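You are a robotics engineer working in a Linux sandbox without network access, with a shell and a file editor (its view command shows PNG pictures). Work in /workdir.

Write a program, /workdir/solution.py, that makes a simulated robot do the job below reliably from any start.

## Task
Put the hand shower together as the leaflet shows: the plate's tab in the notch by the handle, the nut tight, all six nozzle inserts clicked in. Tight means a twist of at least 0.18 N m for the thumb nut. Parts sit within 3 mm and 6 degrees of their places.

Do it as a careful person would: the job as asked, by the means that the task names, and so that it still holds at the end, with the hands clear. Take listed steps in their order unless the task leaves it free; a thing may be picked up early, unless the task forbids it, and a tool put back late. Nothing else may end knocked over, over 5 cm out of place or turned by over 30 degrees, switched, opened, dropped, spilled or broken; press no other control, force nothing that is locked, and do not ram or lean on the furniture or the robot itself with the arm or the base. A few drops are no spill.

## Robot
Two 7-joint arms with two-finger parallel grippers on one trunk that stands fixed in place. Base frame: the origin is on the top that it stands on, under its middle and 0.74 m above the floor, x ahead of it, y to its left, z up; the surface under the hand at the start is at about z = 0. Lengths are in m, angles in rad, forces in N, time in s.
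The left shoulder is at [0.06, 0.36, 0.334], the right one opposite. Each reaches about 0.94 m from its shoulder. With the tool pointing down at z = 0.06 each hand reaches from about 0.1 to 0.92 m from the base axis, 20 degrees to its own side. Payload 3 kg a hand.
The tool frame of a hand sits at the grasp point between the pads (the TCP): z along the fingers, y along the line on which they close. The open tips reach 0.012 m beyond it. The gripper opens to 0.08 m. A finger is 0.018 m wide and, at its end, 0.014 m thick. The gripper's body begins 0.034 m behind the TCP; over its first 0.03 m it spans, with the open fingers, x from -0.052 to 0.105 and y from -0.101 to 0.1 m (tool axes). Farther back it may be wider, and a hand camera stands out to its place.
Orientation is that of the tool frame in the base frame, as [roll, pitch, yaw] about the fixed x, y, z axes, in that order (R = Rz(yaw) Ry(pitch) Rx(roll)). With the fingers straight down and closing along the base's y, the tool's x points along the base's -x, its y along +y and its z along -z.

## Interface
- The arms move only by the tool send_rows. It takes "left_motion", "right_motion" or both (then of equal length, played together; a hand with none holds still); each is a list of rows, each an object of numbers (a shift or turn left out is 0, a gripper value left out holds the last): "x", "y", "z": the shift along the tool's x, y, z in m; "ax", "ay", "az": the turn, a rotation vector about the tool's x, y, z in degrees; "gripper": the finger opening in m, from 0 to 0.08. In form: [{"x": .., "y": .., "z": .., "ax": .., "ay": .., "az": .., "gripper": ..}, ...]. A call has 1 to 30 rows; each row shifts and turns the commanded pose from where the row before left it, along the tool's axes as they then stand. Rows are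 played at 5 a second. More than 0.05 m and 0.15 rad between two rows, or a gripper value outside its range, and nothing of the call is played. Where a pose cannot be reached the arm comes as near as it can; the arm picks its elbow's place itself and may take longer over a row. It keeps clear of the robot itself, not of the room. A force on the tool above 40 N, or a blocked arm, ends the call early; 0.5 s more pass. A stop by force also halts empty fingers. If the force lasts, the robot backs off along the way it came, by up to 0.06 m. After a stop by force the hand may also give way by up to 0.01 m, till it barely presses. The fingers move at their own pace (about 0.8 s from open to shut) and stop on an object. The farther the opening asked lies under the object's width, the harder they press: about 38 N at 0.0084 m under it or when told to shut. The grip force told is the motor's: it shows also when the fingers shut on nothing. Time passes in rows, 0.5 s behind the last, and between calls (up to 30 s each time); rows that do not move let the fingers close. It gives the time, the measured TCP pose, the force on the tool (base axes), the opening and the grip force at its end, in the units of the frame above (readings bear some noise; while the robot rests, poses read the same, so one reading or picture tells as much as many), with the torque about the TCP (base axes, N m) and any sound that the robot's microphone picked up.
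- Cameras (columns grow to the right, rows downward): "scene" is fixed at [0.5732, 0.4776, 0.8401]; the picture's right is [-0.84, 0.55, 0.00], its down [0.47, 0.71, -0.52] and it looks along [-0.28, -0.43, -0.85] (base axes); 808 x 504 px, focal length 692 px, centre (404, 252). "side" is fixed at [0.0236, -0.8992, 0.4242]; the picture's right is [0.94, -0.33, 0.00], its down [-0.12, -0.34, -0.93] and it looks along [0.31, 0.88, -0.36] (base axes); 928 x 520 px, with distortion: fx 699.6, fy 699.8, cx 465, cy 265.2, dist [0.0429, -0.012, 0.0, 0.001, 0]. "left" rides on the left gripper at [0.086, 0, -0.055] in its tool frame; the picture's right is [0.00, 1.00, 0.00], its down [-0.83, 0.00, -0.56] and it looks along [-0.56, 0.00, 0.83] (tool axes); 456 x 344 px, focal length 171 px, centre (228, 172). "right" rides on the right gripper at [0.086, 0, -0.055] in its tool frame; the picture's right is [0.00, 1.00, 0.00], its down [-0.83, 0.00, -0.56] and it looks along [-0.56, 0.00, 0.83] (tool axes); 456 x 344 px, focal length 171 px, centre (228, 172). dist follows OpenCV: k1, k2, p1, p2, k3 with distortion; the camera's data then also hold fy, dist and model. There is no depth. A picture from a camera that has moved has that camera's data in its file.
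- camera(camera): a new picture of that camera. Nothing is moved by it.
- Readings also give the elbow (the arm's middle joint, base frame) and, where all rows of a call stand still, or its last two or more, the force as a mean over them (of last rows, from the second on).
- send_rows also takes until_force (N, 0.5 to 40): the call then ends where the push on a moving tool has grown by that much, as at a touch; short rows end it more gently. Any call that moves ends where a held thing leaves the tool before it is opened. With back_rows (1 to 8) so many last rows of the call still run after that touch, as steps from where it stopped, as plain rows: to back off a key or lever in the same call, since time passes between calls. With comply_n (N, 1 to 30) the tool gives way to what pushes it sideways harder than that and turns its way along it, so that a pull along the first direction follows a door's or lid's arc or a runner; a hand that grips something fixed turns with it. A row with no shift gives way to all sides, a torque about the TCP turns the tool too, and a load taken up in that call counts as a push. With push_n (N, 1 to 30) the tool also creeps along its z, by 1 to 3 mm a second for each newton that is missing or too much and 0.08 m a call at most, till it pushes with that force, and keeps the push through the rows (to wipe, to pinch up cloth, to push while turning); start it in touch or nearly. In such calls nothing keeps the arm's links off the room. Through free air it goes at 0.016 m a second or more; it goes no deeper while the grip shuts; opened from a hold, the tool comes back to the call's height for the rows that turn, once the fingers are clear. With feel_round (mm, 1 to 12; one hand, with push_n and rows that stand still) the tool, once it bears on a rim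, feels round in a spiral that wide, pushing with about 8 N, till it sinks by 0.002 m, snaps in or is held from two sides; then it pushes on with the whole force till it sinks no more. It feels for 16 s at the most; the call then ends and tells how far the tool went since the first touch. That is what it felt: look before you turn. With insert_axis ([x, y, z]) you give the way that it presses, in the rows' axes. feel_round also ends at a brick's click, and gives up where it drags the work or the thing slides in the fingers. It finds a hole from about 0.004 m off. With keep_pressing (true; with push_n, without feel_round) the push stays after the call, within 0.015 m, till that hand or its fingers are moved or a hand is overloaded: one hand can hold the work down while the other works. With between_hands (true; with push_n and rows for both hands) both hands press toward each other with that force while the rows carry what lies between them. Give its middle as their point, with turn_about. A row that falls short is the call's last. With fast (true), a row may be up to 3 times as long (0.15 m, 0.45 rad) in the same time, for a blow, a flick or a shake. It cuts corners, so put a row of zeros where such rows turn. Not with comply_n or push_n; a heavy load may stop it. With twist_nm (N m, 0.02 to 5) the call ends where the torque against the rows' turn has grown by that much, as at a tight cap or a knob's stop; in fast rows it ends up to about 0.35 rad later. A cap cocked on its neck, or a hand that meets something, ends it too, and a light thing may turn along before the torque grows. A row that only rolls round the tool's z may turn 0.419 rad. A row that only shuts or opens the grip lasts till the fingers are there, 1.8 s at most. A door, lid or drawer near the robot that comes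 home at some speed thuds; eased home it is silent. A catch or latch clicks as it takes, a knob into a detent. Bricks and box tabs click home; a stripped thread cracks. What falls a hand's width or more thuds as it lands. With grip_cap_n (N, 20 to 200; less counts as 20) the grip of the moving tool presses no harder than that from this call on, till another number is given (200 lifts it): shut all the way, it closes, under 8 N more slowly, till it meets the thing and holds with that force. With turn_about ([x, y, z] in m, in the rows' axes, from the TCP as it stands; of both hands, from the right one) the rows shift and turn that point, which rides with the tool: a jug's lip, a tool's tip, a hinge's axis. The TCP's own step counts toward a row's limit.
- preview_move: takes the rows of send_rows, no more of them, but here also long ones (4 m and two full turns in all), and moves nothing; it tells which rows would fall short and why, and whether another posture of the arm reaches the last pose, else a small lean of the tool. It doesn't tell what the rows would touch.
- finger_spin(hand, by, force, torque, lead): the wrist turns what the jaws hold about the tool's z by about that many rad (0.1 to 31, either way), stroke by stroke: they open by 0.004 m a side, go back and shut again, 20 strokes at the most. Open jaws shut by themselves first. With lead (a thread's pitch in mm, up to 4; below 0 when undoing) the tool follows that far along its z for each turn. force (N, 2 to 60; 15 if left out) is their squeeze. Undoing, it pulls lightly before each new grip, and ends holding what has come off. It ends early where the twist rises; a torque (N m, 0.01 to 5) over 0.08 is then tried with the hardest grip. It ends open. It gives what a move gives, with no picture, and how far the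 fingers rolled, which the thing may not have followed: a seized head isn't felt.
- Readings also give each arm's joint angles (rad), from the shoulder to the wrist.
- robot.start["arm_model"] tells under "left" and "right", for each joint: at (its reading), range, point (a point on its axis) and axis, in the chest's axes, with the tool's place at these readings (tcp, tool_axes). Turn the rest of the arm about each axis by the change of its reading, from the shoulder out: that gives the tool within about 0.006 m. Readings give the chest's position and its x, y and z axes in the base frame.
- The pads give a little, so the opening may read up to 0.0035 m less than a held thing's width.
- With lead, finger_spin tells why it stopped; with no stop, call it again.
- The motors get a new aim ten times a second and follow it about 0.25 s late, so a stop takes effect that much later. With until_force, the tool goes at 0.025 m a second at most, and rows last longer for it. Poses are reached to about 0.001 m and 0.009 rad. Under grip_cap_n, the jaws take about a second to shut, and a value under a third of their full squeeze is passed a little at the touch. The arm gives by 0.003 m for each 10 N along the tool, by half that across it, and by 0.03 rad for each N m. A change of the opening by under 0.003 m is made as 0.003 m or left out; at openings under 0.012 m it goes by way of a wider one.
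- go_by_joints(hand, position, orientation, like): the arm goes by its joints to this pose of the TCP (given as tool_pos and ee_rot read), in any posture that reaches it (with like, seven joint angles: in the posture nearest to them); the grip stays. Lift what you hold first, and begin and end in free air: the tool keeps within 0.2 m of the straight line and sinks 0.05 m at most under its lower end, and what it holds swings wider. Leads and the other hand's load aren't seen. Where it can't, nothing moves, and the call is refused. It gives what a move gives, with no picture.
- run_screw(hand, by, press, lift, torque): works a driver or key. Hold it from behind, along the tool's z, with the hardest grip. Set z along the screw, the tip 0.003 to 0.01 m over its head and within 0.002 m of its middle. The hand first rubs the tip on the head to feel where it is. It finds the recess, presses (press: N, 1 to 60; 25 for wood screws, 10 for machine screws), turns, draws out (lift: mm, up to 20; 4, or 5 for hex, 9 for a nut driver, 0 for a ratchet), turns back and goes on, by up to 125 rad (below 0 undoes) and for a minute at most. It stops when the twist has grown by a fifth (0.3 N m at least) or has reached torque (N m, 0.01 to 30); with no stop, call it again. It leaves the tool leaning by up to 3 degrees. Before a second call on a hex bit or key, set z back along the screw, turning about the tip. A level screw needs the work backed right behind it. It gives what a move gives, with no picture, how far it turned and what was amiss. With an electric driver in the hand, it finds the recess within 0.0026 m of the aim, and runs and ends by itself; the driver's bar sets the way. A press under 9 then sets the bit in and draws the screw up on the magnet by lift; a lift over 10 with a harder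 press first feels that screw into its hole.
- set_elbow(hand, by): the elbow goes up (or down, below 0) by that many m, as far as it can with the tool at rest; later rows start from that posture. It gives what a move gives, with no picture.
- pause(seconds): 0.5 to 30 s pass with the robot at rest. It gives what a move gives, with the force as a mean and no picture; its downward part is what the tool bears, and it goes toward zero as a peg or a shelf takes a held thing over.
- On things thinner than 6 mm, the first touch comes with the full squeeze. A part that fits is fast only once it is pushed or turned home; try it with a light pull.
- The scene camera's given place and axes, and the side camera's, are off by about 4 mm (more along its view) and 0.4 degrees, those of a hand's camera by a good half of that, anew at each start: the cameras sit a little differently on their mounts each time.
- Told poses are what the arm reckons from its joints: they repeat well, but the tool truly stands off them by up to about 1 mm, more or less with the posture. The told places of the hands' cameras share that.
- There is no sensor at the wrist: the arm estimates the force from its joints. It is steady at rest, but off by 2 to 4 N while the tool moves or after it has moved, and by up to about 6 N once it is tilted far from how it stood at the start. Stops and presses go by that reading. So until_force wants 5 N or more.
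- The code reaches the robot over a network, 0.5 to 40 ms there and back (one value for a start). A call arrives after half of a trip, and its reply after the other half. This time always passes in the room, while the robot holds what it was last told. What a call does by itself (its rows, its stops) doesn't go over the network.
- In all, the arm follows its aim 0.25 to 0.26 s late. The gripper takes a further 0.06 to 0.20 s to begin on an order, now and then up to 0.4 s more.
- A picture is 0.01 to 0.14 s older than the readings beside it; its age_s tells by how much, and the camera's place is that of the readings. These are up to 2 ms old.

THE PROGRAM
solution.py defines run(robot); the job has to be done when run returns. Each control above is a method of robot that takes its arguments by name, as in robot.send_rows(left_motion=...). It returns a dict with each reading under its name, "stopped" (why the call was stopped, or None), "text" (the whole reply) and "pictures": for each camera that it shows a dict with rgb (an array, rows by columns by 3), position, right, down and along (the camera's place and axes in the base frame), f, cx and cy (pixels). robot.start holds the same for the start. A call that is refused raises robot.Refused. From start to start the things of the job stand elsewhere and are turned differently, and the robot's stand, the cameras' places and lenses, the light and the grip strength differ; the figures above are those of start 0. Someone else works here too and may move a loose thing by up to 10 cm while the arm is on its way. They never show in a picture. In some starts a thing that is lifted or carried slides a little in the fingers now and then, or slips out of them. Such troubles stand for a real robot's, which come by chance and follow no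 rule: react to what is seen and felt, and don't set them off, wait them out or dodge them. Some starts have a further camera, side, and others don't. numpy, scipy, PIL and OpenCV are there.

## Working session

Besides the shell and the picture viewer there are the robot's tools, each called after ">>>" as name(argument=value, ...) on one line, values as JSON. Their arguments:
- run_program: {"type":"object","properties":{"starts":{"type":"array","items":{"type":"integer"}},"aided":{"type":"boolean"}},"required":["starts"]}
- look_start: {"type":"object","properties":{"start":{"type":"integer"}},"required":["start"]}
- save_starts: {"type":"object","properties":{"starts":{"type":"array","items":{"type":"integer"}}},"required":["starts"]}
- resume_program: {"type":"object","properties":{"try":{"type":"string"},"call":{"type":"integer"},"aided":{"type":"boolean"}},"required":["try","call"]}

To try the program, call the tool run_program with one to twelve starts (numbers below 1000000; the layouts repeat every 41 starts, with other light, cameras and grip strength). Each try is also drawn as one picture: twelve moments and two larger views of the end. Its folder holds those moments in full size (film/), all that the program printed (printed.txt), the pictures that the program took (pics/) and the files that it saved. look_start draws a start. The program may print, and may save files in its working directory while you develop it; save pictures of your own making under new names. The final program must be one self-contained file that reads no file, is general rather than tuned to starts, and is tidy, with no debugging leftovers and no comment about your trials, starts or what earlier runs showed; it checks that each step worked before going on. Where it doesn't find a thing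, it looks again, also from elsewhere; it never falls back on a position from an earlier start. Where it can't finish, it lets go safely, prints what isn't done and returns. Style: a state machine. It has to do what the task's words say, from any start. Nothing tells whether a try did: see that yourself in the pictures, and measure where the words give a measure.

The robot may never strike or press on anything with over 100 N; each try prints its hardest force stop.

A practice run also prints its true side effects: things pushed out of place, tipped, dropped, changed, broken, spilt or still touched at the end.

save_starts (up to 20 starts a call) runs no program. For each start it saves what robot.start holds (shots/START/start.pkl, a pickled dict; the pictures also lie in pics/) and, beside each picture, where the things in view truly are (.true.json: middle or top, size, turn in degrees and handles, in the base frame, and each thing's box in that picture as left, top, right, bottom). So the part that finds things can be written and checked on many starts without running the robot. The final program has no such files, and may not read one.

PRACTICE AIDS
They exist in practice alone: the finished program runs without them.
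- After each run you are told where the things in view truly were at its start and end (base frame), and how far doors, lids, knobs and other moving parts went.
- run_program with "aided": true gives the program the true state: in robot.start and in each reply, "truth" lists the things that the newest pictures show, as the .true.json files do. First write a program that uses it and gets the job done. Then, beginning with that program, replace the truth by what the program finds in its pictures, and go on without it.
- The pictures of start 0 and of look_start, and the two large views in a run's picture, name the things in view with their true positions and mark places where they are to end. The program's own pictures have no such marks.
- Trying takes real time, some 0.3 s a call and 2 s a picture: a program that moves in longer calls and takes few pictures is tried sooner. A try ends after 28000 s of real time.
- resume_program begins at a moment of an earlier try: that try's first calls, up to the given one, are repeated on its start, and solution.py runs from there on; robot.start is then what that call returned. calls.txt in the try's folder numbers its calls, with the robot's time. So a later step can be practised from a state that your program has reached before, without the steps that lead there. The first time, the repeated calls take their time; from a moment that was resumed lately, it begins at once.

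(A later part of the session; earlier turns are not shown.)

>>> run_program(starts=[1], aided=true)

```text
start 1: the program ran to its end; ended at 45 s after 55 calls; force stops 1, the hardest at 40 N; side effects: none; picture: runs/005_start1/film.png
truly, at the start (base frame, m): shower body middle [0.227, -0.261, 0.028], turned -93.0 degrees; flow disc middle [0.109, -0.134, 0.005], turned -118.0 degrees; rotor middle [0.137, -0.061, 0.006], turned -59.0 degrees; face plate middle [0.352, -0.022, 0.01], turned -70.0 degrees; spray ring middle [0.186, 0.015, 0.004], turned -86.0 degrees; nozzle insert middle [0.349, -0.425, 0.015], turned -90.0 degrees; nozzle insert middle [0.349, -0.48, 0.015], turned -90.0 degrees; nozzle insert middle [0.349, -0.535, 0.015], turned -90.0 degrees; nozzle insert middle [0.401, -0.425, 0.015], turned -90.0 degrees; nozzle insert middle [0.401, -0.48, 0.015], turned -90.0 degrees; nozzle insert middle [0.401, -0.535, 0.015], turned -90.0 degrees; thumb nut middle [0.236, -0.49, 0.006], turned -104.0 degrees; leaflet middle [0.567, -0.185, 0.133], turned -93.0 degrees
truly, at the end (base frame, m): shower body middle [0.226, -0.269, 0.028], turned -91.0 degrees; flow disc middle [0.109, -0.134, 0.005], turned -118.0 degrees; rotor middle [0.137, -0.061, 0.006], turned -59.0 degrees; face plate middle [0.352, -0.022, 0.01], turned -70.0 degrees; spray ring middle [0.186, 0.015, 0.004], turned -86.0 degrees; nozzle insert middle [0.349, -0.425, 0.015], turned -90.0 degrees; nozzle insert middle [0.349, -0.48, 0.015], turned -90.0 degrees; nozzle insert middle [0.349, -0.535, 0.015], turned -90.0 degrees; nozzle insert middle [0.401, -0.425, 0.015], turned -90.0 degrees; nozzle insert middle [0.401, -0.48, 0.015],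 turned -90.0 degrees; nozzle insert middle [0.401, -0.535, 0.015], turned -90.0 degrees; thumb nut middle [0.236, -0.49, 0.006], turned -104.0 degrees; leaflet middle [0.567, -0.185, 0.133], turned -93.0 degrees
1.1, -0.3]
left_wrist_torque: [0.12, 0.09, -0.21]
left_width: 0.0801
left_finger_force: 0.1
left_joint angles: [0.143, -0.843, -0.276, 2.859, -0.227, 1.117, 0.058]
left_elbow: [-0.1178, 0.4079, 0.6041]
right_tool_pos: [0.259, -0.0948, 0.0465]
right_ee_rot: [-3.131, -0.002, -3.14]
right_force: [-1.1, -0.5, 0.2]
right_wrist_torque: [0.13, -0.02, -0.19]
right_width: 0.0801
right_finger_force: 0.0
right_joint angles: [-0.595, -0.848, 1.906, 2.752, 1.524, 0.789, -0.056]
right_elbow: [-0.107, -0.1519, 0.5229]
right joints allow a turn about the tool's z of: [2.094, -4.189]
chest position: [0.0001, -0.0, 0.3341]
chest axes: [[1.0, 0.0, -0.0001], [0.0, 1.0, 0.0], [0.0001, 0.0, 1.0]]
stops so far: 1, the hardest at 40 N
stopped in row 3 (right hand): the force on the tool passed its limit at 40 N (the readings are from after the stop); the commanded pose is now the measured one
[-0.595, -0.848, 1.906, 2.752, 1.524, 0.789, -0.056]
right to [ 0.137 -0.061  0.15 ] err mm [ 0.  -1.4 -1.2] deg [ 0.21 -0.4  -0.21] F [-0.4, -1.2, 0.4] w 0.0801 stop None t 34.0 []
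right to [0.186 0.015 0.15 ] err mm [ 0.  -0.9 -0.7] deg [-0.09 -0.11 -0.21] F [-2.3, -1.8, -0.1] w 0.0801 stop None t 35.2 []
right to [0.186 0.015 0.03 ] err mm [ 0.8 -1.3 -0.5] deg [ 0.32 -0.   -0.09] F [-0.4, -0.7, 1.7] w 0.0801 stop None t 36.4 []
[-0.703, -0.649, 2.196, 2.573, 1.318, 0.531, 0.328]
right to [0.186 0.015 0.15 ] err mm [ 0.1 -0.8 -0.6] deg [ 0.49  0.11 -0.09] F [-1.7, -2.1, -0.5] w 0.0801 stop None t 37.7 []
right to [ 0.3  -0.25  0.15] err mm [-0.5 -2.2 -2.2] deg [0.49 0.   0.03] F [-0.9, 0.3, 1.2] w 0.0801 stop None t 39.6 []
right to [ 0.349 -0.425  0.15 ] err mm [-41.4 144.7  -1.7] deg [0.38 0.   0.09] F [-0.9, 0.0, 0.6] w 0.0801 stop None t 40.3 []
right to [ 0.349 -0.425  0.04 ] err mm [-41.3 144.6 108.3] deg [0.32 0.11 0.02] F [-0.9, 0.0, 0.5] w 0.0801 stop None t 41.2 []
[-0.654, -1.395, 1.414, 3.033, 1.4, 1.417, -0.546]
right to [ 0.349 -0.425  0.15 ] err mm [-41.3 143.3 108.2] deg [ 0.38 -0.11 -0.09] F [-0.8, -1.0, -0.5] w 0.0801 stop None t 42.4 []
right to [ 0.236 -0.49   0.15 ] err mm [ 37.1 188.9 108.1] deg [0.38 0.   0.03] F [-0.6, -0.4, 1.3] w 0.0801 stop None t 43.3 []
right to [ 0.236 -0.49   0.03 ] err mm [ 37.  188.9 225.5] deg [0.26 0.11 0.03] F [-1.1, -0.1, 1.4] w 0.0801 stop None t 44.2 []
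[-0.621, -1.602, 0.909, 3.03, 0.92, 1.676, -0.532]
right to [ 0.236 -0.49   0.15 ] err mm [ 37.7 187.8 226. ] deg [ 0.38 -0.11 -0.03] F [-2.1, -0.3, -1.1] w 0.0801 stop None t 45.4 []
```

```bash
cd /workdir; ls runs/005_start1 runs/005_start1/*/ ; cat runs/005_start1/printed.txt | cut -c1-400; cat runs/005_start1/calls.txt | head -20 | cut -c1-200
```

```text
runs/005_start1:
calls.txt
film
film.png
pics
printed.txt
solution.py
x_body.png
x_body_hi.png
x_disc.png
x_disc_hi.png
x_ins.png
x_ins_hi.png
x_leaf0.png
x_leaf1.png
x_leaf2.png
x_leaf3.png
x_leaf4.png
x_leaf5.png
x_leaf6.png
x_nut.png
x_nut_hi.png
x_over.png
x_plate.png
x_plate_hi.png
x_ring.png
x_ring_hi.png
x_rotor.png
x_rotor_hi.png
x_shots.pkl

runs/005_start1/film/:
00_0s.png
01_5s.png
02_11s.png
03_11s.png
04_16s.png
05_21s.png
06_27s.png
07_33s.png
08_38s.png
09_38s.png
10_43s.png
11_45s.png

runs/005_start1/pics/:
000_left.json
000_left.png
000_right.json
000_right.png
000_scene.json
000_scene.png
000_side.json
000_side.png
006_right.json
006_right.png
008_right.json
008_right.png
011_right.json
011_right.png
013_right.json
013_right.png
015_right.json
015_right.png
017_right.json
017_right.png
020_right.json
020_right.png
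022_right.json
022_right.png
024_right.json
024_right.png
026_right.json
026_right.png
030_right.json
030_right.png
032_right.json
032_right.png
036_right.json
036_right.png
038_right.json
038_right.png
041_right.json
041_right.png
044_right.json
044_right.png
047_right.json
047_right.png
049_right.json
049_right.png
054_right.json
054_right.png
056_right.json
056_right.png
060_right.json
060_right.png
062_right.json
062_right.png
['Refused', 'start']
[{'name': 'shower body', 'centre': [0.227, -0.261, 0.028], 'size': [0.258, 0.112, 0.056], 'yaw': -93.0, 'tilt': 0, 'foot_top_z': [0.0, 0.057]}, {'name': 'flow disc', 'centre': [0.109, -0.134, 0.005], 'size': [0.054, 0.054, 0.009], 'yaw': -118.0, 'tilt': 0, 'foot_top_z': [0.0, 0.009]}, {'name': 'rotor', 'centre': [0.137, -0.061, 0.006], 'size': [0.028, 0.028, 0.012], 'yaw': -59.0, 'tilt': 0, 'foot_
left to [0.5  0.25 0.36] err mm [ 0.2 -0.7 -0.6] deg [0. 0. 0.] F [-0.8, 0.3, -0.1] w 0.0801 stop None t 2.9 []
t: 2.9
left_tool_pos: [0.5002, 0.2493, 0.3594]
left_ee_rot: [-3.142, 0.0, 3.14]
left_force: [-0.8, 0.3, -0.1]
left_wrist_torque: [-0.07, -0.03, -0.15]
left_width: 0.0801
left_finger_force: 0.0
left_joint angles: [0.344, -0.304, -0.091, 2.325, -0.03, 1.119, 0.271]
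left_elbow: [0.047, 0.373, 0.6599]
right_tool_pos: [0.4658, -0.5154, 0.3488]
right_ee_rot: [3.141, 0.0, 3.14]
right_force: [-0.5, -0.1, -0.3]
right_wrist_torque: [-0.01, -0.07, -0.07]
right_width: 0.0801
right_finger_force: 0.0
right_joint angles: [-0.354, -0.356, -0.01, 2.403, -0.003, 1.093, -0.36]
right_elbow: [0.0289, -0.349, 0.6589]
left joints allow a turn about the tool's z of: [4.712, -1.92]
chest position: [0.0, -0.0001, 0.3341]
chest axes: [[1.0, 0.0001, 0.0], [-0.0001, 1.0, 0.0], [0.0, 0.0, 1.0]]
left to [0.35 0.4  0.3 ] err mm [ 0.6 -0.6  0.1] deg [0. 0. 0.] F [-0.6, -1.2, 0.3] w 0.0801 stop None t 5.2 []
right to [ 0.4  -0.45  0.33] err mm [-0.5  0.   0.2] deg [-0.13 -0.17 -0.11] F [-0.8, -0.4, -0.7] w 0.0801 stop None t 6.3 []
right to [ 0.42 -0.2   0.28] err mm [ 0.1  0.1 -0.5] deg [-0.09  0.   -0.21] F [-1.3, -2.1, 0.7] w 0.0801 stop None t 8.2 []
taken
dict_keys(['stopped', 'text', 'taken', 'truth', 'pictures'])
right to [ 0.47 -0.08  0.24] err mm [ 0.   0.2 -0.1] deg [-0.36 -0.01 -0.13] F [-2.2, -1.9, -0.4] w 0.0801 stop None t 9.7 []
right to [ 0.47 -0.18  0.24] err mm [ 0.1  0.7 -0.2] deg [-0.03 -0.18  0.03] F [-1.3, 0.3, 0.8] w 0.0801 stop None t 11.0 []
right to [ 0.47 -0.29  0.24] err mm [ 0.3 -0.2 -0.2] deg [-0.03 -0.13  0.03] F [-0.4, 0.0, 0.2] w 0.0801 stop None t 12.2 []
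right to [ 0.42 -0.29  0.16] err mm [-0.4  0.7  0.1] deg [-0.2  -0.18 -0.03] F [-1.5, -0.5, -0.5] w 0.0801 stop None t 13.5 []
right to [ 0.42 -0.18  0.16] err mm [-0.1  0.8  1. ] deg [-0.48 -0.07 -0.22] F [-1.4, -1.6, 0.5] w 0.0801 stop None t 14.7 []
right to [ 0.42 -0.08  0.16] err mm [0.1 0.6 0.3] deg [-0.31 -0.13 -0.17] F [-1.6, -2.0, 0.7] w 0.0801 stop None t 16.1 []
right to [ 0.35 -0.1   0.2 ] err mm [-0.5  0.4  0.1] deg [ 0.32 -0.29  0.03] F [-1.5, -1.2, 0.3] w 0.0801 stop None t 17.7 []
right to [ 0.352 -0.022  0.15 ] err mm [ 0.1  0.3 -0.4] deg [ 0.03 -0.   -0.21] F [-0.3, -1.0, 0.1] w 0.0801 stop None t 19.1 []
right to [ 0.352 -0.022  0.06 ] err mm [ 0.7 -0.2 -0.4] deg [-0.09  0.11 -0.21] F [-2.0, -0.8, 1.2] w 0.0801 stop None t 20.2 []
[0.079, 0.403, 0.66, 2.515, -0.693, 0.386, 1.36]
right to [ 0.352 -0.022  0.15 ] err mm [ 0.1  0.  -0.3] deg [ 0.09 -0.11 -0.21] F [-0.5, -0.9, -0.6] w 0.0801 stop None t 21.3 []
right to [ 0.231 -0.188  0.15 ] err mm [10.5 14.2  0.1] deg [-0.02 -0.11  0.09] F [-0.8, -1.1, 0.6] w 0.0801 stop None t 23.6 []
right to [ 0.231 -0.188  0.09 ] err mm [10.2 13.5 -0.2] deg [-0.09  0.06  0.09] F [-1.0, -0.6, 1.3] w 0.0801 stop None t 24.6 []
[-0.216, -1.426, 1.71, 3.018, 1.689, 1.412, -0.094]
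right to [ 0.231 -0.188  0.15 ] err mm [10.  13.2 -0.3] deg [ 0.03 -0.11 -0.03] F [-1.6, -1.3, 0.3] w 0.0801 stop None t 25.7 []
right to [ 0.109 -0.134  0.15 ] err mm [ 1.218e+02 -3.440e+01 -1.000e-01] deg [-0.09  0.11  0.09] F [-0.8, -1.1, 0.5] w 0.0801 stop None t 26.8 []
right to [ 0.109 -0.134  0.03 ] err mm [121.2 -34.7   0. ] deg [-0.09  0.17  0.09] F [-0.2, -1.1, 0.8] w 0.0801 stop None t 28.1 []
[-0.283, -1.325, 1.957, 2.96, 1.908, 1.262, -0.106]
right to [ 0.109 -0.134  0.15 ] err mm [121.6 -35.1  -0.3] deg [-0.09 -0.11 -0.02] F [-2.6, -1.4, -0.2] w 0.0801 stop None t 29.4 []
right to [ 0.137 -0.061  0.15 ] err mm [ 1.216e+02 -3.370e+01 -1.000e-01] deg [-0.26  0.29  0.09] F [-1.9, -0.3, 0.6] w 0.0801 stop None t 30.4 []
right to [ 0.137 -0.061  0.03 ] err mm [122.  -33.8  16.5] deg [-0.61  0.11  0.09] F [-1.1, -0.5, 0.2] w 0.0801 stop stopped in row 3 (right hand): the force on the tool passed its limit at 40 N (the readings are from after the stop); the commanded pose is now the measured one t 32.6 []
t: 32.6
left_tool_pos: [0.3508, 0.3996, 0.3001]
left_ee_rot: [-3.142, 0.0, 3.14]
left_force: [-0.3, -1.1, -0.3]
left_wrist_torque: [0.12, 0.09, -0.21]
left_width: 0.0801
left_finger_force: 0.1
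left_joint angles: [0.143, -0.843, -0.276, 2.859, -0.227, 1.117, 0.058]
left_elbow: [-0.1178, 0.4079, 0.6041]
right_tool_pos: [0.259, -0.0948, 0.0465]
right_ee_rot: [-3.131, -0.002, -3.14]
right_force: [-1.1, -0.5, 0.2]
right_wrist_torque: [0.13, -0.02, -0.19]
right_width: 0.0801
right_finger_force: 0.0
right_joint angles: [-0.595, -0.848, 1.906, 2.752, 1.524, 0.789, -0.056]
right_elbow: [-0.107, -0.1519, 0.5229]
right joints allow a turn about the tool's z of: [2.094, -4.189]
chest position: [0.0001, -0.0, 0.3341]
chest axes: [[1.0, 0.0, -0.0001], [0.0, 1.0, 0.0], [0.0001, 0.0, 1.0]]
stops so far: 1, the hardest at 40 N
stopped in row 3 (right hand): the force on the tool passed its limit at 40 N (the readings are from after the stop); the commanded pose is now the measured one
[-0.595, -0.848, 1.906, 2.752, 1.524, 0.789, -0.056]
right to [ 0.137 -0.061  0.15 ] err mm [ 0.  -1.4 -1.2] deg [ 0.21 -0.4  -0.21] F [-0.4, -1.2, 0.4] w 0.0801 stop None t 34.0 []
right to [0.186 0.015 0.15 ] err mm [ 0.  -0.9 -0.7] deg [-0.09 -0.11 -0.21] F [-2.3, -1.8, -0.1] w 0.0801 stop None t 35.2 []
right to [0.186 0.015 0.03 ] err mm [ 0.8 -1.3 -0.5] deg [ 0.32 -0.   -0.09] F [-0.4, -0.7, 1.7] w 0.0801 stop None t 36.4 []
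[-0.703, -0.649, 2.196, 2.573, 1.318, 0.531, 0.328]
right to [0.186 0.015 0.15 ] err mm [ 0.1 -0.8 -0.6] deg [ 0.49  0.11 -0.09] F [-1.7, -2.1, -0.5] w 0.0801 stop None t 37.7 []
right to [ 0.3  -0.25  0.15] err mm [-0.5 -2.2 -2.2] deg [0.49 0.   0.03] F [-0.9, 0.3, 1.2] w 0.0801 stop None t 39.6 []
right to [ 0.349 -0.425  0.15 ] err mm [-41.4 144.7  -1.7] deg [0.38 0.   0.09] F [-0.9, 0.0, 0.6] w 0.0801 stop None t 40.3 []
right to [ 0.349 -0.425  0.04 ] err mm [-41.3 144.6 108.3] deg [0.32 0.11 0.02] F [-0.9, 0.0, 0.5] w 0.0801 stop None t 41.2 []
[-0.654, -1.395, 1.414, 3.033, 1.4, 1.417, -0.546]
right to [ 0.349 -0.425  0.15 ] err mm [-41.3 143.3 108.2] deg [ 0.38 -0.11 -0.09] F [-0.8, -1.0, -0.5] w 0.0801 stop None t 42.4 []
right to [ 0.236 -0.49   0.15 ] err mm [ 37.1 188.9 108.1] deg [0.38 0.   0.03] F [-0.6, -0.4, 1.3] w 0.0801 stop None t 43.3 []
right to [ 0.236 -0.49   0.03 ] err mm [ 37.  188.9 225.5] deg [0.26 0.11 0.03] F [-1.1, -0.1, 1.4] w 0.0801 stop None t 44.2 []
[-0.621, -1.602, 0.909, 3.03, 0.92, 1.676, -0.532]
right to [ 0.236 -0.49   0.15 ] err mm [ 37.7 187.8 226. ] deg [ 0.38 -0.11 -0.03] F [-2.1, -0.3, -1.1] w 0.0801 stop None t 45.4 []
1 2.9 s send_rows
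2 5.2 s send_rows
3 6.3 s send_rows
4 8.2 s send_rows
5 8.2 s camera
6 9.7 s send_rows
7 9.8 s camera
8 11.0 s send_rows
9 11.0 s camera
10 12.2 s send_rows
11 12.2 s camera
12 13.5 s send_rows
13 13.5 s camera
14 14.7 s send_rows
15 14.7 s camera
16 16.1 s send_rows
17 16.1 s camera
18 17.7 s send_rows
19 17.7 s camera
20 19.1 s send_rows
```

View /workdir/runs/005_start1/film.png

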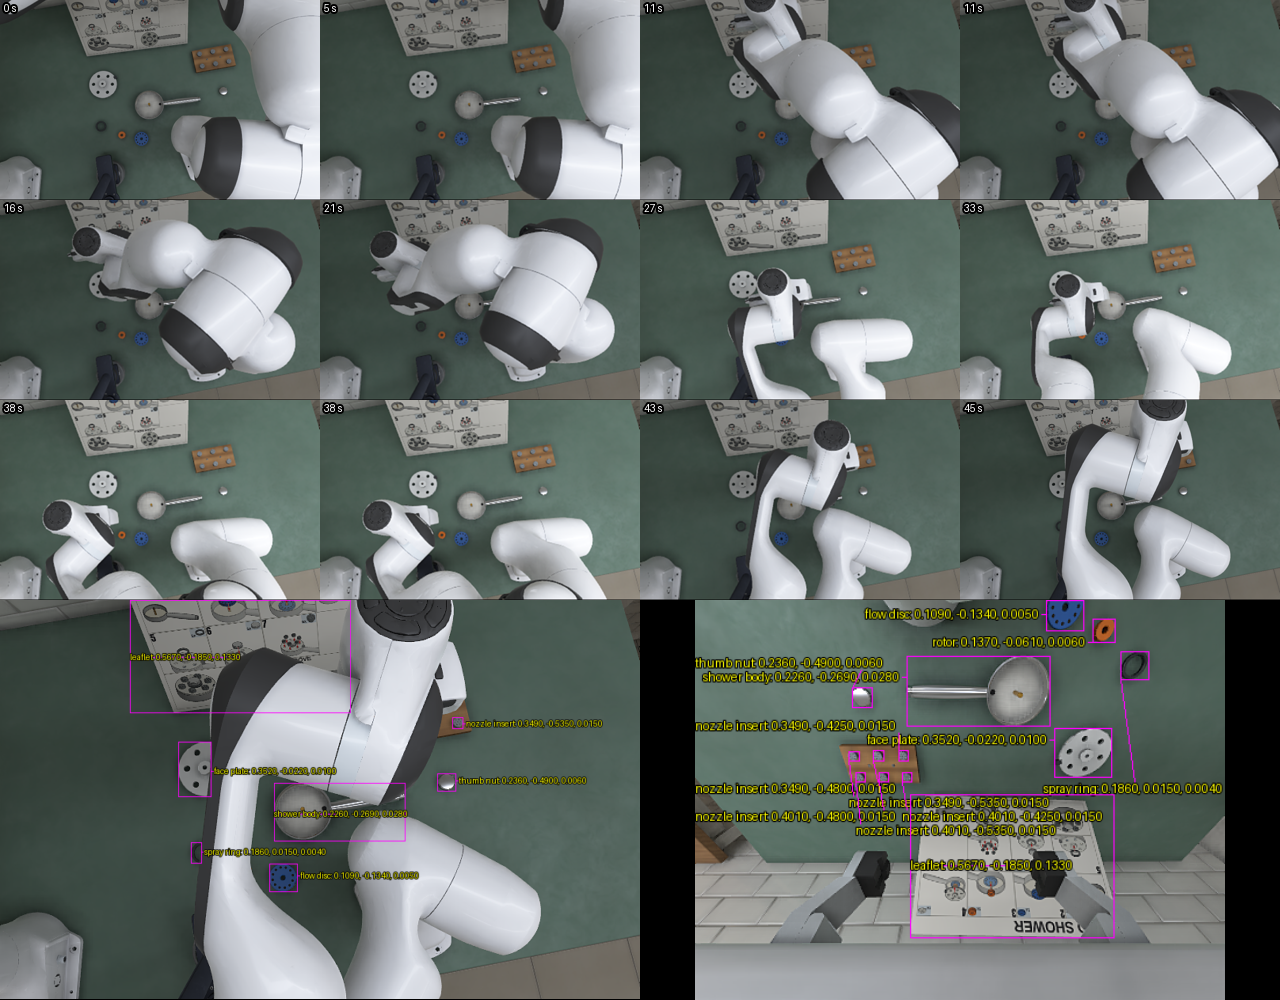

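```bash
cd /workdir; cat > dev/mont.py <<'E'
import sys
from PIL import Image, ImageDraw
# usage: mont.py out cols scale [rot] files...
out,cols,sc,rot=sys.argv[1],int(sys.argv[2]),float(sys.argv[3]),int(sys.argv[4])
ims=[Image.open(f).convert('RGB') for f in sys.argv[5:]]
ims=[i.rotate(rot,expand=True) for i in ims]
ims=[i.resize((int(i.width*sc),int(i.height*sc)),Image.BICUBIC) for i in ims]
w=max(i.width for i in ims);h=max(i.height for i in ims)
W=Image.new('RGB',(w*cols,h*((len(ims)+cols-1)//cols)))
for k,i in enumerate(ims):
    ImageDraw.Draw(i).text((3,3),sys.argv[5+k].split('/')[-1],fill=(255,255,0))
    W.paste(i,((k%cols)*w,(k//cols)*h))
W.save(out)
E
cd runs/005_start1; python3 ../../dev/mont.py ../../dev/m.png 2 2 180 x_leaf1.png x_leaf3.png x_leaf6.png x_leaf4.png;  python3 ../../dev/mont.py ../../dev/m2.png 2 2 0 x_plate.png x_body.png x_ring.png x_disc_hi.png
```

```text
(no output)
```

View /workdir/dev/m.png

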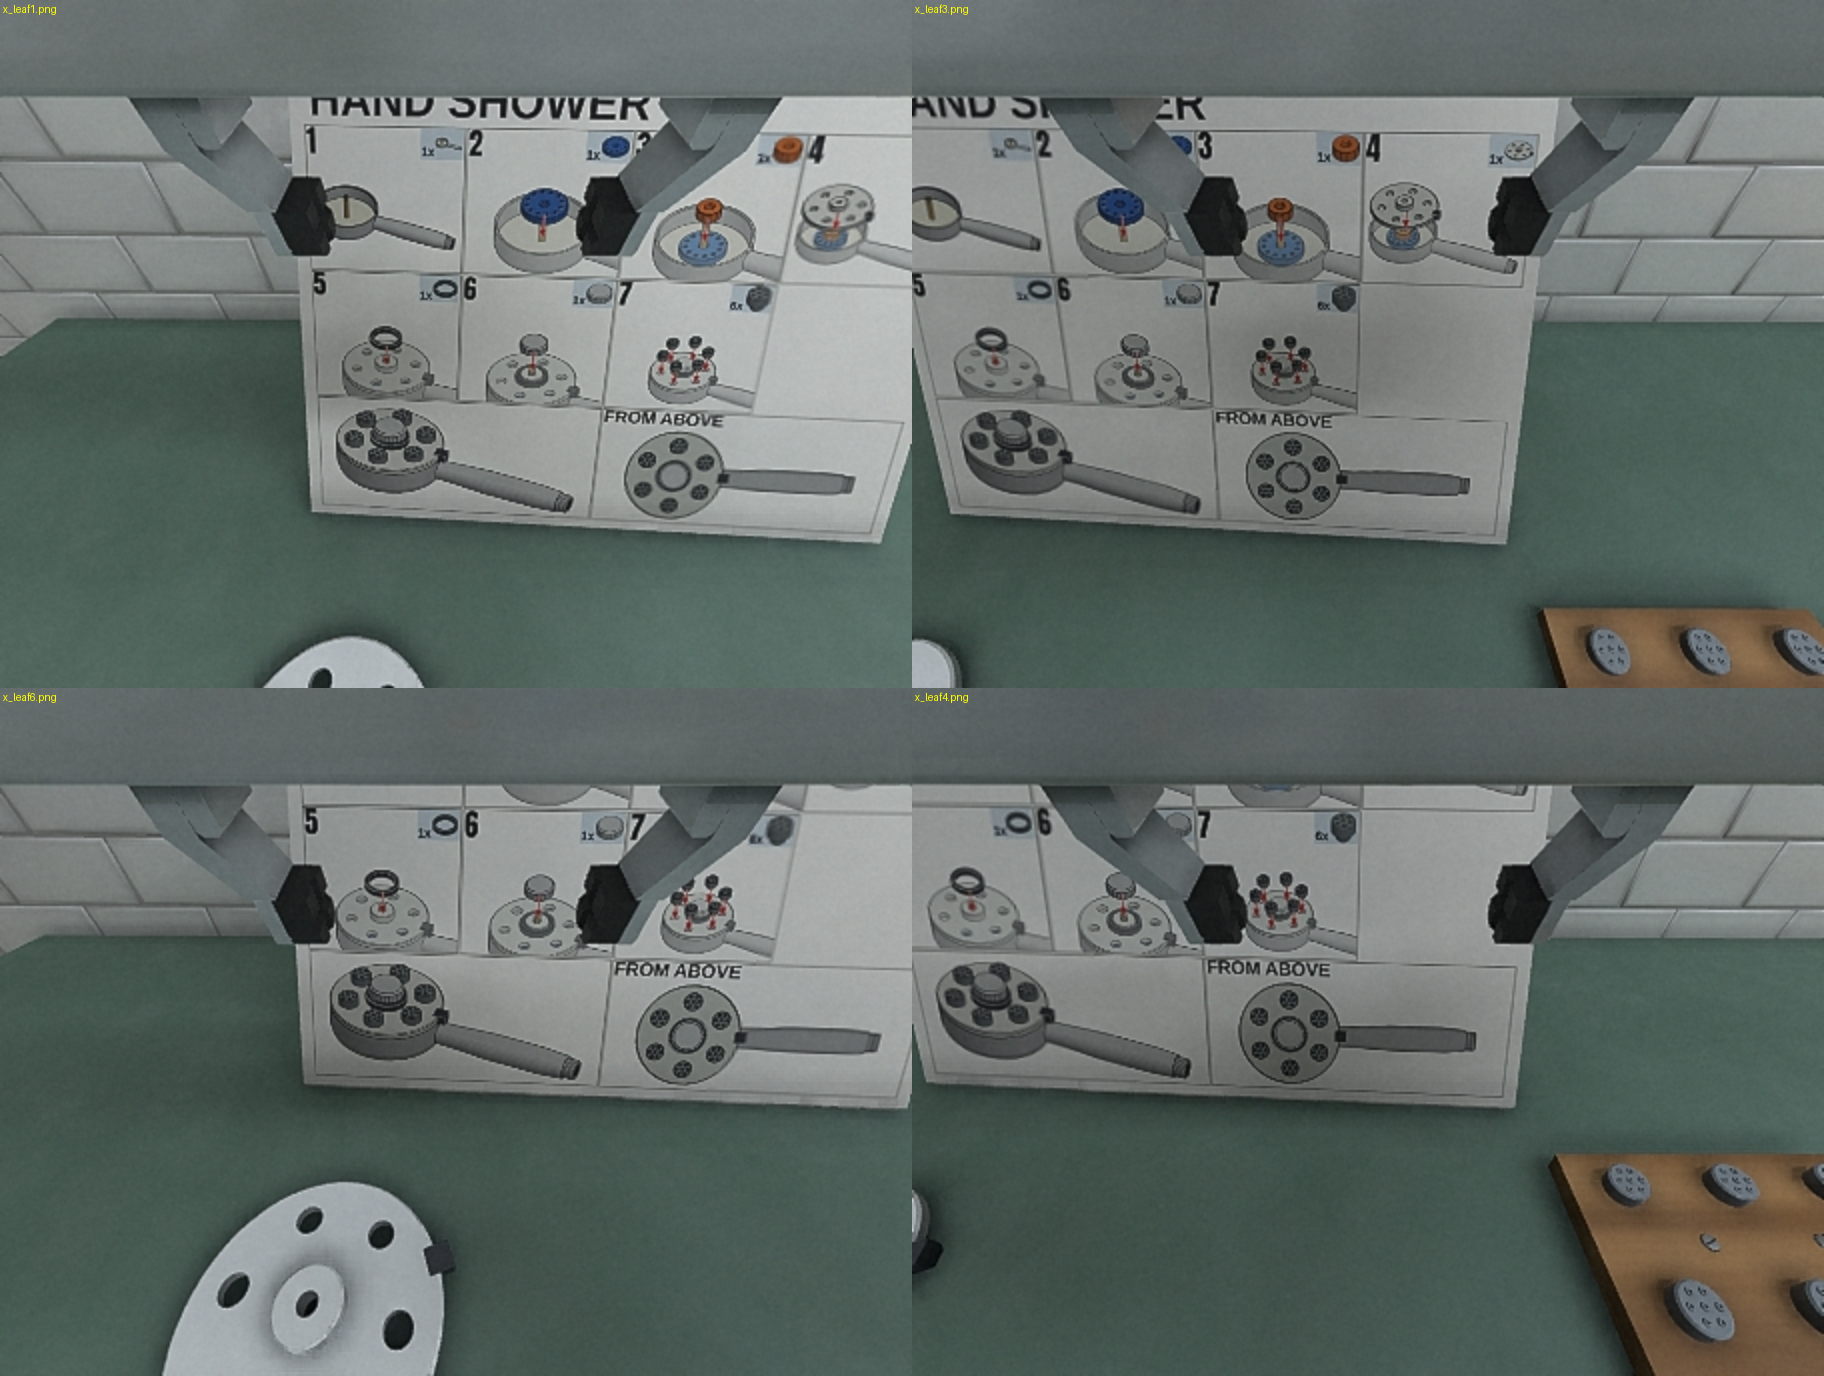

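View /workdir/dev/m2.png

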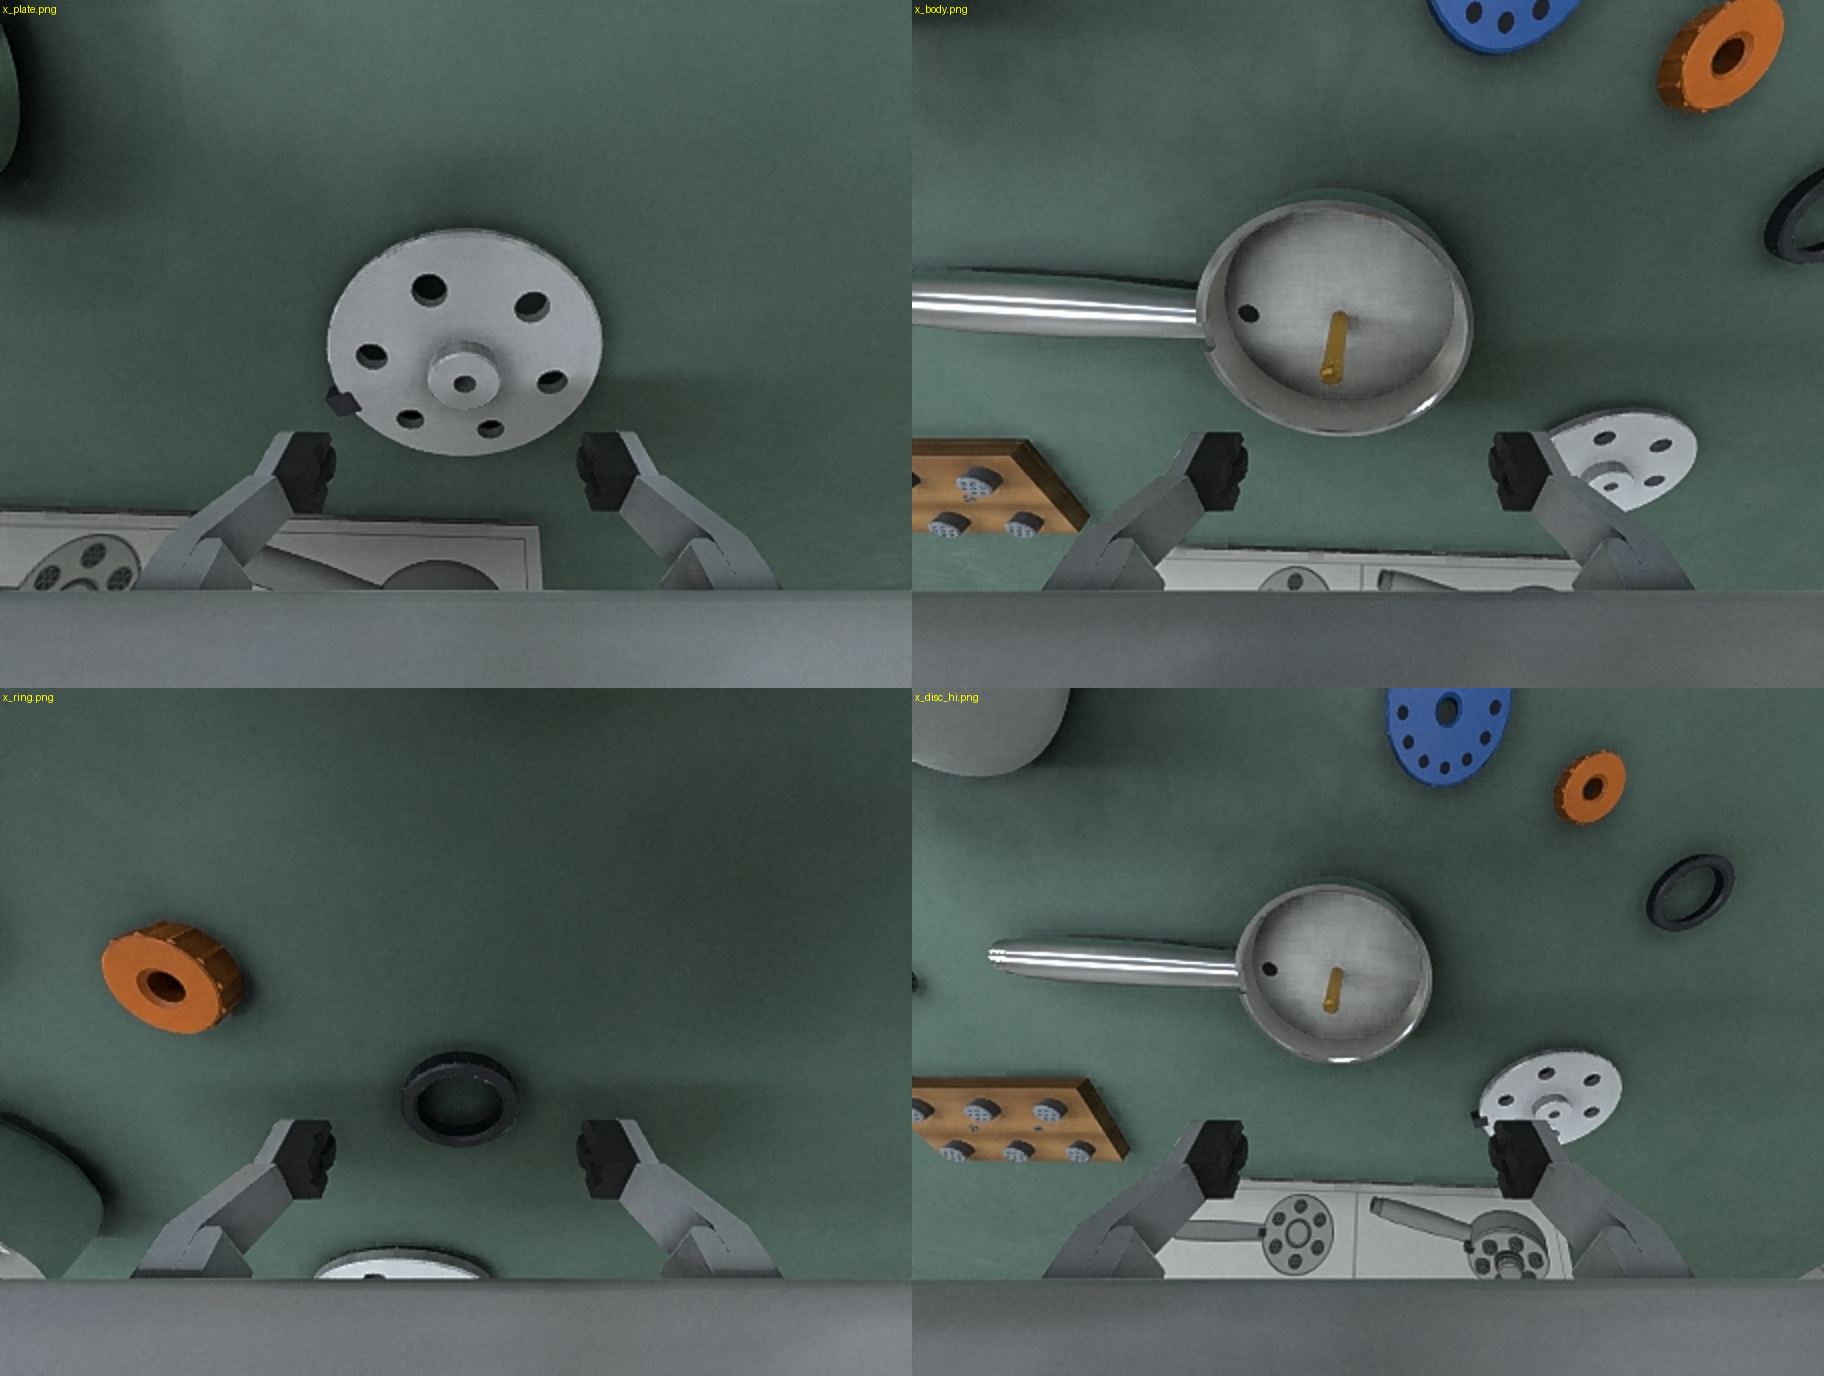

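```bash
cd /workdir; cat > dev/sum2.py <<'E'
import json,pickle,glob,numpy as np
def truth(s):
    th={}
    for f in glob.glob(f'/workdir/shots/{s}/pics/*.true.json'):
        for t in json.load(open(f))['things']:
            th[(t['name'],tuple(t['centre']))]=t
    return list(th.values())
if __name__=='__main__':
  for s in range(41):
    d=pickle.load(open(f'shots/{s}/start.pkl','rb'))
    am=d['arm_model']
    T={t['name']:t for t in truth(s)}
    b=T['shower body'];y=np.radians(b['yaw']);head=np.array(b['centre'][:2])-0.073*np.array([np.cos(y),np.sin(y)])
    R=np.array([.06,-.36]);L=np.array([.06,.36])
    n=np.array(T['thumb nut']['centre'][:2])
    f=lambda k:np.round(np.linalg.norm(np.array(T[k]['centre'][:2])-L),2) if k in T else None
    print(s,am['right']['point'][0],am['left']['point'][0],'head',head.round(3),'dR',np.linalg.norm(head-R).round(3),'dL',np.linalg.norm(head-L).round(3),'nut dR',np.linalg.norm(n-R).round(3),'az',np.degrees(np.arctan2(*(n-R)[::-1])).round(),'L:',[f(k) for k in('flow disc','rotor','face plate','spray ring')],'plate-body yaw',T['face plate']['yaw']-b['yaw'])
E
python3 dev/sum2.py; python3 dev/mont.py dev/m.png 2 1 0 shots/13/pics/000_side.png shots/14/pics/000_scene.png shots/26/pics/000_side.png shots/29/pics/000_side.png shots/28/pics/000_side.png shots/0/pics/000_side.png
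```

```text
0 [0.06, -0.36, 0.0] [0.06, 0.36, 0.0] head [ 0.161 -0.024] dR 0.351 dL 0.397 nut dR 0.195 az -4.0 L: [np.float64(0.28), np.float64(0.16), np.float64(0.34), np.float64(0.28)] plate-body yaw 4.0
1 [0.06, -0.36, 0.0] [0.06, 0.36, 0.0] head [ 0.231 -0.188] dR 0.242 dL 0.574 nut dR 0.219 az -36.0 L: [np.float64(0.5), np.float64(0.43), np.float64(0.48), np.float64(0.37)] plate-body yaw 23.0
2 [0.06, -0.36, 0.0] [0.06, 0.36, 0.0] head [ 0.203 -0.135] dR 0.267 dL 0.515 nut dR 0.19 az -36.0 L: [np.float64(0.36), np.float64(0.27), np.float64(0.4), np.float64(0.37)] plate-body yaw -12.0
3 [0.06, -0.36, 0.0] [0.06, 0.36, 0.0] head [ 0.244 -0.245] dR 0.217 dL 0.633 nut dR 0.211 az -68.0 L: [np.float64(0.48), np.float64(0.43), np.float64(0.54), np.float64(0.41)] plate-body yaw 19.0
4 [0.06, -0.36, 0.0] [0.06, 0.36, 0.0] head [ 0.253 -0.261] dR 0.217 dL 0.65 nut dR 0.173 az -60.0 L: [np.float64(0.43), np.float64(0.35), np.float64(0.49), np.float64(0.34)] plate-body yaw 34.0
5 [0.06, -0.36, 0.0] [0.06, 0.36, 0.0] head [ 0.227 -0.234] dR 0.209 dL 0.617 nut dR 0.144 az -65.0 L: [np.float64(0.45), np.float64(0.33), np.float64(0.48), np.float64(0.33)] plate-body yaw -1.0
6 [0.06, -0.36, 0.0] [0.06, 0.36, 0.0] head [ 0.2   -0.185] dR 0.224 dL 0.563 nut dR 0.167 az -24.0 L: [np.float64(0.46), np.float64(0.42), np.float64(0.44), np.float64(0.27)] plate-body yaw 10.0
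7 [0.06, -0.36, 0.0] [0.06, 0.36, 0.0] head [ 0.242 -0.212] dR 0.234 dL 0.601 nut dR 0.281 az -47.0 L: [np.float64(0.43), np.float64(0.44), np.float64(0.5), np.float64(0.41)] plate-body yaw 78.0
8 [0.06, -0.36, 0.0] [0.06, 0.36, 0.0] head [ 0.281 -0.236] dR 0.253 dL 0.635 nut dR 0.287 az -26.0 L: [np.float64(0.52), np.float64(0.43), np.float64(0.49), np.float64(0.35)] plate-body yaw -13.0
9 [0.06, -0.36, 0.0] [0.06, 0.36, 0.0] head [ 0.245 -0.21 ] dR 0.238 dL 0.599 nut dR 0.165 az -63.0 L: [np.float64(0.41), np.float64(0.3), np.float64(0.44), np.float64(0.25)] plate-body yaw 5.0
10 [0.06, -0.36, 0.0] [0.06, 0.36, 0.0] head [ 0.244 -0.225] dR 0.228 dL 0.613 nut dR 0.198 az -37.0 L: [np.float64(0.44), np.float64(0.41), np.float64(0.48), np.float64(0.35)] plate-body yaw 26.0
11 [0.06, -0.36, 0.0] [0.06, 0.36, 0.0] head [ 0.237 -0.21 ] dR 0.231 dL 0.597 nut dR 0.185 az -52.0 L: [np.float64(0.43), np.float64(0.37), np.float64(0.49), np.float64(0.26)] plate-body yaw 11.0
12 [0.06, -0.36, 0.0] [0.06, 0.36, 0.0] head [ 0.215 -0.201] dR 0.222 dL 0.582 nut dR 0.134 az -45.0 L: [np.float64(0.46), np.float64(0.4), np.float64(0.55), np.float64(0.33)] plate-body yaw 46.0
13 [0.06, -0.36, 0.0] [0.06, 0.36, 0.0] head [ 0.2  -0.17] dR 0.236 dL 0.548 nut dR 0.118 az -89.0 L: [np.float64(0.44), np.float64(0.36), np.float64(0.4), np.float64(0.2)] plate-body yaw 32.0
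14 [0.06, -0.36, 0.0] [0.06, 0.36, 0.0] head [ 0.247 -0.208] dR 0.241 dL 0.598 nut dR 0.117 az -65.0 L: [np.float64(0.46), np.float64(0.42), np.float64(0.47), np.float64(0.28)] plate-body yaw 44.0
15 [0.06, -0.36, 0.0] [0.06, 0.36, 0.0] head [ 0.21  -0.168] dR 0.243 dL 0.549 nut dR 0.167 az -34.0 L: [np.float64(0.37), np.float64(0.34), np.float64(0.47), np.float64(0.21)] plate-body yaw 9.0
16 [0.06, -0.36, 0.0] [0.06, 0.36, 0.0] head [ 0.261 -0.213] dR 0.249 dL 0.607 nut dR 0.229 az -46.0 L: [np.float64(0.52), np.float64(0.38), np.float64(0.48), np.float64(0.27)] plate-body yaw 27.0
17 [0.06, -0.36, 0.0] [0.06, 0.36, 0.0] head [ 0.246 -0.212] dR 0.237 dL 0.602 nut dR 0.229 az -63.0 L: [np.float64(0.45), np.float64(0.41), np.float64(0.48), np.float64(0.3)] plate-body yaw 13.0
18 [0.06, -0.36, 0.0] [0.06, 0.36, 0.0] head [ 0.242 -0.232] dR 0.222 dL 0.619 nut dR 0.176 az -70.0 L: [np.float64(0.53), np.float64(0.46), np.float64(0.52), np.float64(0.32)] plate-body yaw 27.0
19 [0.06, -0.36, 0.0] [0.06, 0.36, 0.0] head [ 0.225 -0.221] dR 0.216 dL 0.604 nut dR 0.223 az -45.0 L: [np.float64(0.43), np.float64(0.35), np.float64(0.46), np.float64(0.27)] plate-body yaw 10.0
20 [0.06, -0.36, 0.0] [0.06, 0.36, 0.0] head [ 0.195 -0.168] dR 0.234 dL 0.545 nut dR 0.232 az -34.0 L: [np.float64(0.37), np.float64(0.33), np.float64(0.43), np.float64(0.37)] plate-body yaw -6.0
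21 [0.06, -0.36, 0.0] [0.06, 0.36, 0.0] head [ 0.22  -0.165] dR 0.252 dL 0.549 nut dR 0.149 az -42.0 L: [None, np.float64(0.26), np.float64(0.41), np.float64(0.25)] plate-body yaw 19.0
22 [0.06, -0.36, 0.0] [0.06, 0.36, 0.0] head [ 0.198 -0.118] dR 0.278 dL 0.498 nut dR 0.126 az -3.0 L: [np.float64(0.33), np.float64(0.24), np.float64(0.46), np.float64(0.31)] plate-body yaw 25.0
23 [0.06, -0.36, 0.0] [0.06, 0.36, 0.0] head [ 0.273 -0.208] dR 0.262 dL 0.606 nut dR 0.271 az -35.0 L: [np.float64(0.6), np.float64(0.36), np.float64(0.46), np.float64(0.28)] plate-body yaw 19.0
24 [0.06, -0.36, 0.0] [0.06, 0.36, 0.0] head [ 0.206 -0.159] dR 0.249 dL 0.539 nut dR 0.137 az -57.0 L: [np.float64(0.4), np.float64(0.35), np.float64(0.46), np.float64(0.22)] plate-body yaw 14.0
25 [0.06, -0.36, 0.0] [0.06, 0.36, 0.0] head [ 0.256 -0.215] dR 0.244 dL 0.608 nut dR 0.162 az -73.0 L: [np.float64(0.48), np.float64(0.4), np.float64(0.51), np.float64(0.36)] plate-body yaw 18.0
26 [0.06, -0.36, 0.0] [0.06, 0.36, 0.0] head [ 0.22  -0.234] dR 0.204 dL 0.615 nut dR 0.122 az -58.0 L: [np.float64(0.49), np.float64(0.33), np.float64(0.56), np.float64(0.29)] plate-body yaw 54.0
27 [0.06, -0.36, 0.0] [0.06, 0.36, 0.0] head [ 0.178 -0.081] dR 0.303 dL 0.457 nut dR 0.196 az 6.0 L: [np.float64(0.37), np.float64(0.22), np.float64(0.35), np.float64(0.21)] plate-body yaw -19.0
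28 [0.06, -0.36, 0.0] [0.06, 0.36, 0.0] head [ 0.252 -0.243] dR 0.225 dL 0.633 nut dR 0.133 az -66.0 L: [np.float64(0.44), np.float64(0.51), np.float64(0.49), np.float64(0.29)] plate-body yaw -5.0
29 [0.06, -0.36, 0.0] [0.06, 0.36, 0.0] head [ 0.308 -0.229] dR 0.281 dL 0.639 nut dR 0.131 az -24.0 L: [np.float64(0.54), np.float64(0.29), np.float64(0.47), np.float64(0.35)] plate-body yaw 21.0
30 [0.06, -0.36, 0.0] [0.06, 0.36, 0.0] head [ 0.189 -0.022] dR 0.362 dL 0.404 nut dR 0.204 az 15.0 L: [np.float64(0.26), np.float64(0.26), np.float64(0.37), np.float64(0.18)] plate-body yaw 53.0
31 [0.06, -0.36, 0.0] [0.06, 0.36, 0.0] head [ 0.207 -0.174] dR 0.237 dL 0.554 nut dR 0.117 az -53.0 L: [np.float64(0.39), np.float64(0.38), np.float64(0.45), np.float64(0.35)] plate-body yaw 8.0
32 [0.06, -0.36, 0.0] [0.06, 0.36, 0.0] head [ 0.21  -0.223] dR 0.203 dL 0.602 nut dR 0.144 az -58.0 L: [np.float64(0.43), np.float64(0.39), np.float64(0.51), np.float64(0.24)] plate-body yaw 39.0
33 [0.06, -0.36, 0.0] [0.06, 0.36, 0.0] head [ 0.23  -0.193] dR 0.238 dL 0.579 nut dR 0.234 az -44.0 L: [np.float64(0.42), np.float64(0.46), np.float64(0.52), np.float64(0.33)] plate-body yaw 10.0
34 [0.06, -0.36, 0.0] [0.06, 0.36, 0.0] head [ 0.21  -0.233] dR 0.197 dL 0.611 nut dR 0.268 az -40.0 L: [np.float64(0.48), np.float64(0.28), np.float64(0.51), np.float64(0.41)] plate-body yaw 18.0
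35 [0.06, -0.36, 0.0] [0.06, 0.36, 0.0] head [ 0.227 -0.21 ] dR 0.225 dL 0.594 nut dR 0.167 az -56.0 L: [np.float64(0.54), np.float64(0.4), np.float64(0.49), np.float64(0.26)] plate-body yaw -12.0
36 [0.06, -0.36, 0.0] [0.06, 0.36, 0.0] head [ 0.203 -0.201] dR 0.214 dL 0.579 nut dR 0.132 az -56.0 L: [np.float64(0.43), np.float64(0.4), np.float64(0.49), np.float64(0.35)] plate-body yaw -17.0
37 [0.06, -0.36, 0.0] [0.06, 0.36, 0.0] head [ 0.236 -0.224] dR 0.222 dL 0.61 nut dR 0.14 az -54.0 L: [np.float64(0.47), np.float64(0.41), np.float64(0.43), np.float64(0.19)] plate-body yaw 10.0
38 [0.06, -0.36, 0.0] [0.06, 0.36, 0.0] head [ 0.212 -0.218] dR 0.208 dL 0.597 nut dR 0.196 az -44.0 L: [np.float64(0.39), np.float64(0.31), np.float64(0.43), np.float64(0.32)] plate-body yaw 15.0
39 [0.06, -0.36, 0.0] [0.06, 0.36, 0.0] head [ 0.241 -0.202] dR 0.241 dL 0.59 nut dR 0.144 az -43.0 L: [np.float64(0.45), np.float64(0.32), np.float64(0.47), np.float64(0.32)] plate-body yaw 33.0
40 [0.06, -0.36, 0.0] [0.06, 0.36, 0.0] head [ 0.197 -0.195] dR 0.214 dL 0.572 nut dR 0.19 az -63.0 L: [np.float64(0.45), np.float64(0.34), np.float64(0.44), np.float64(0.24)] plate-body yaw 0.0
```

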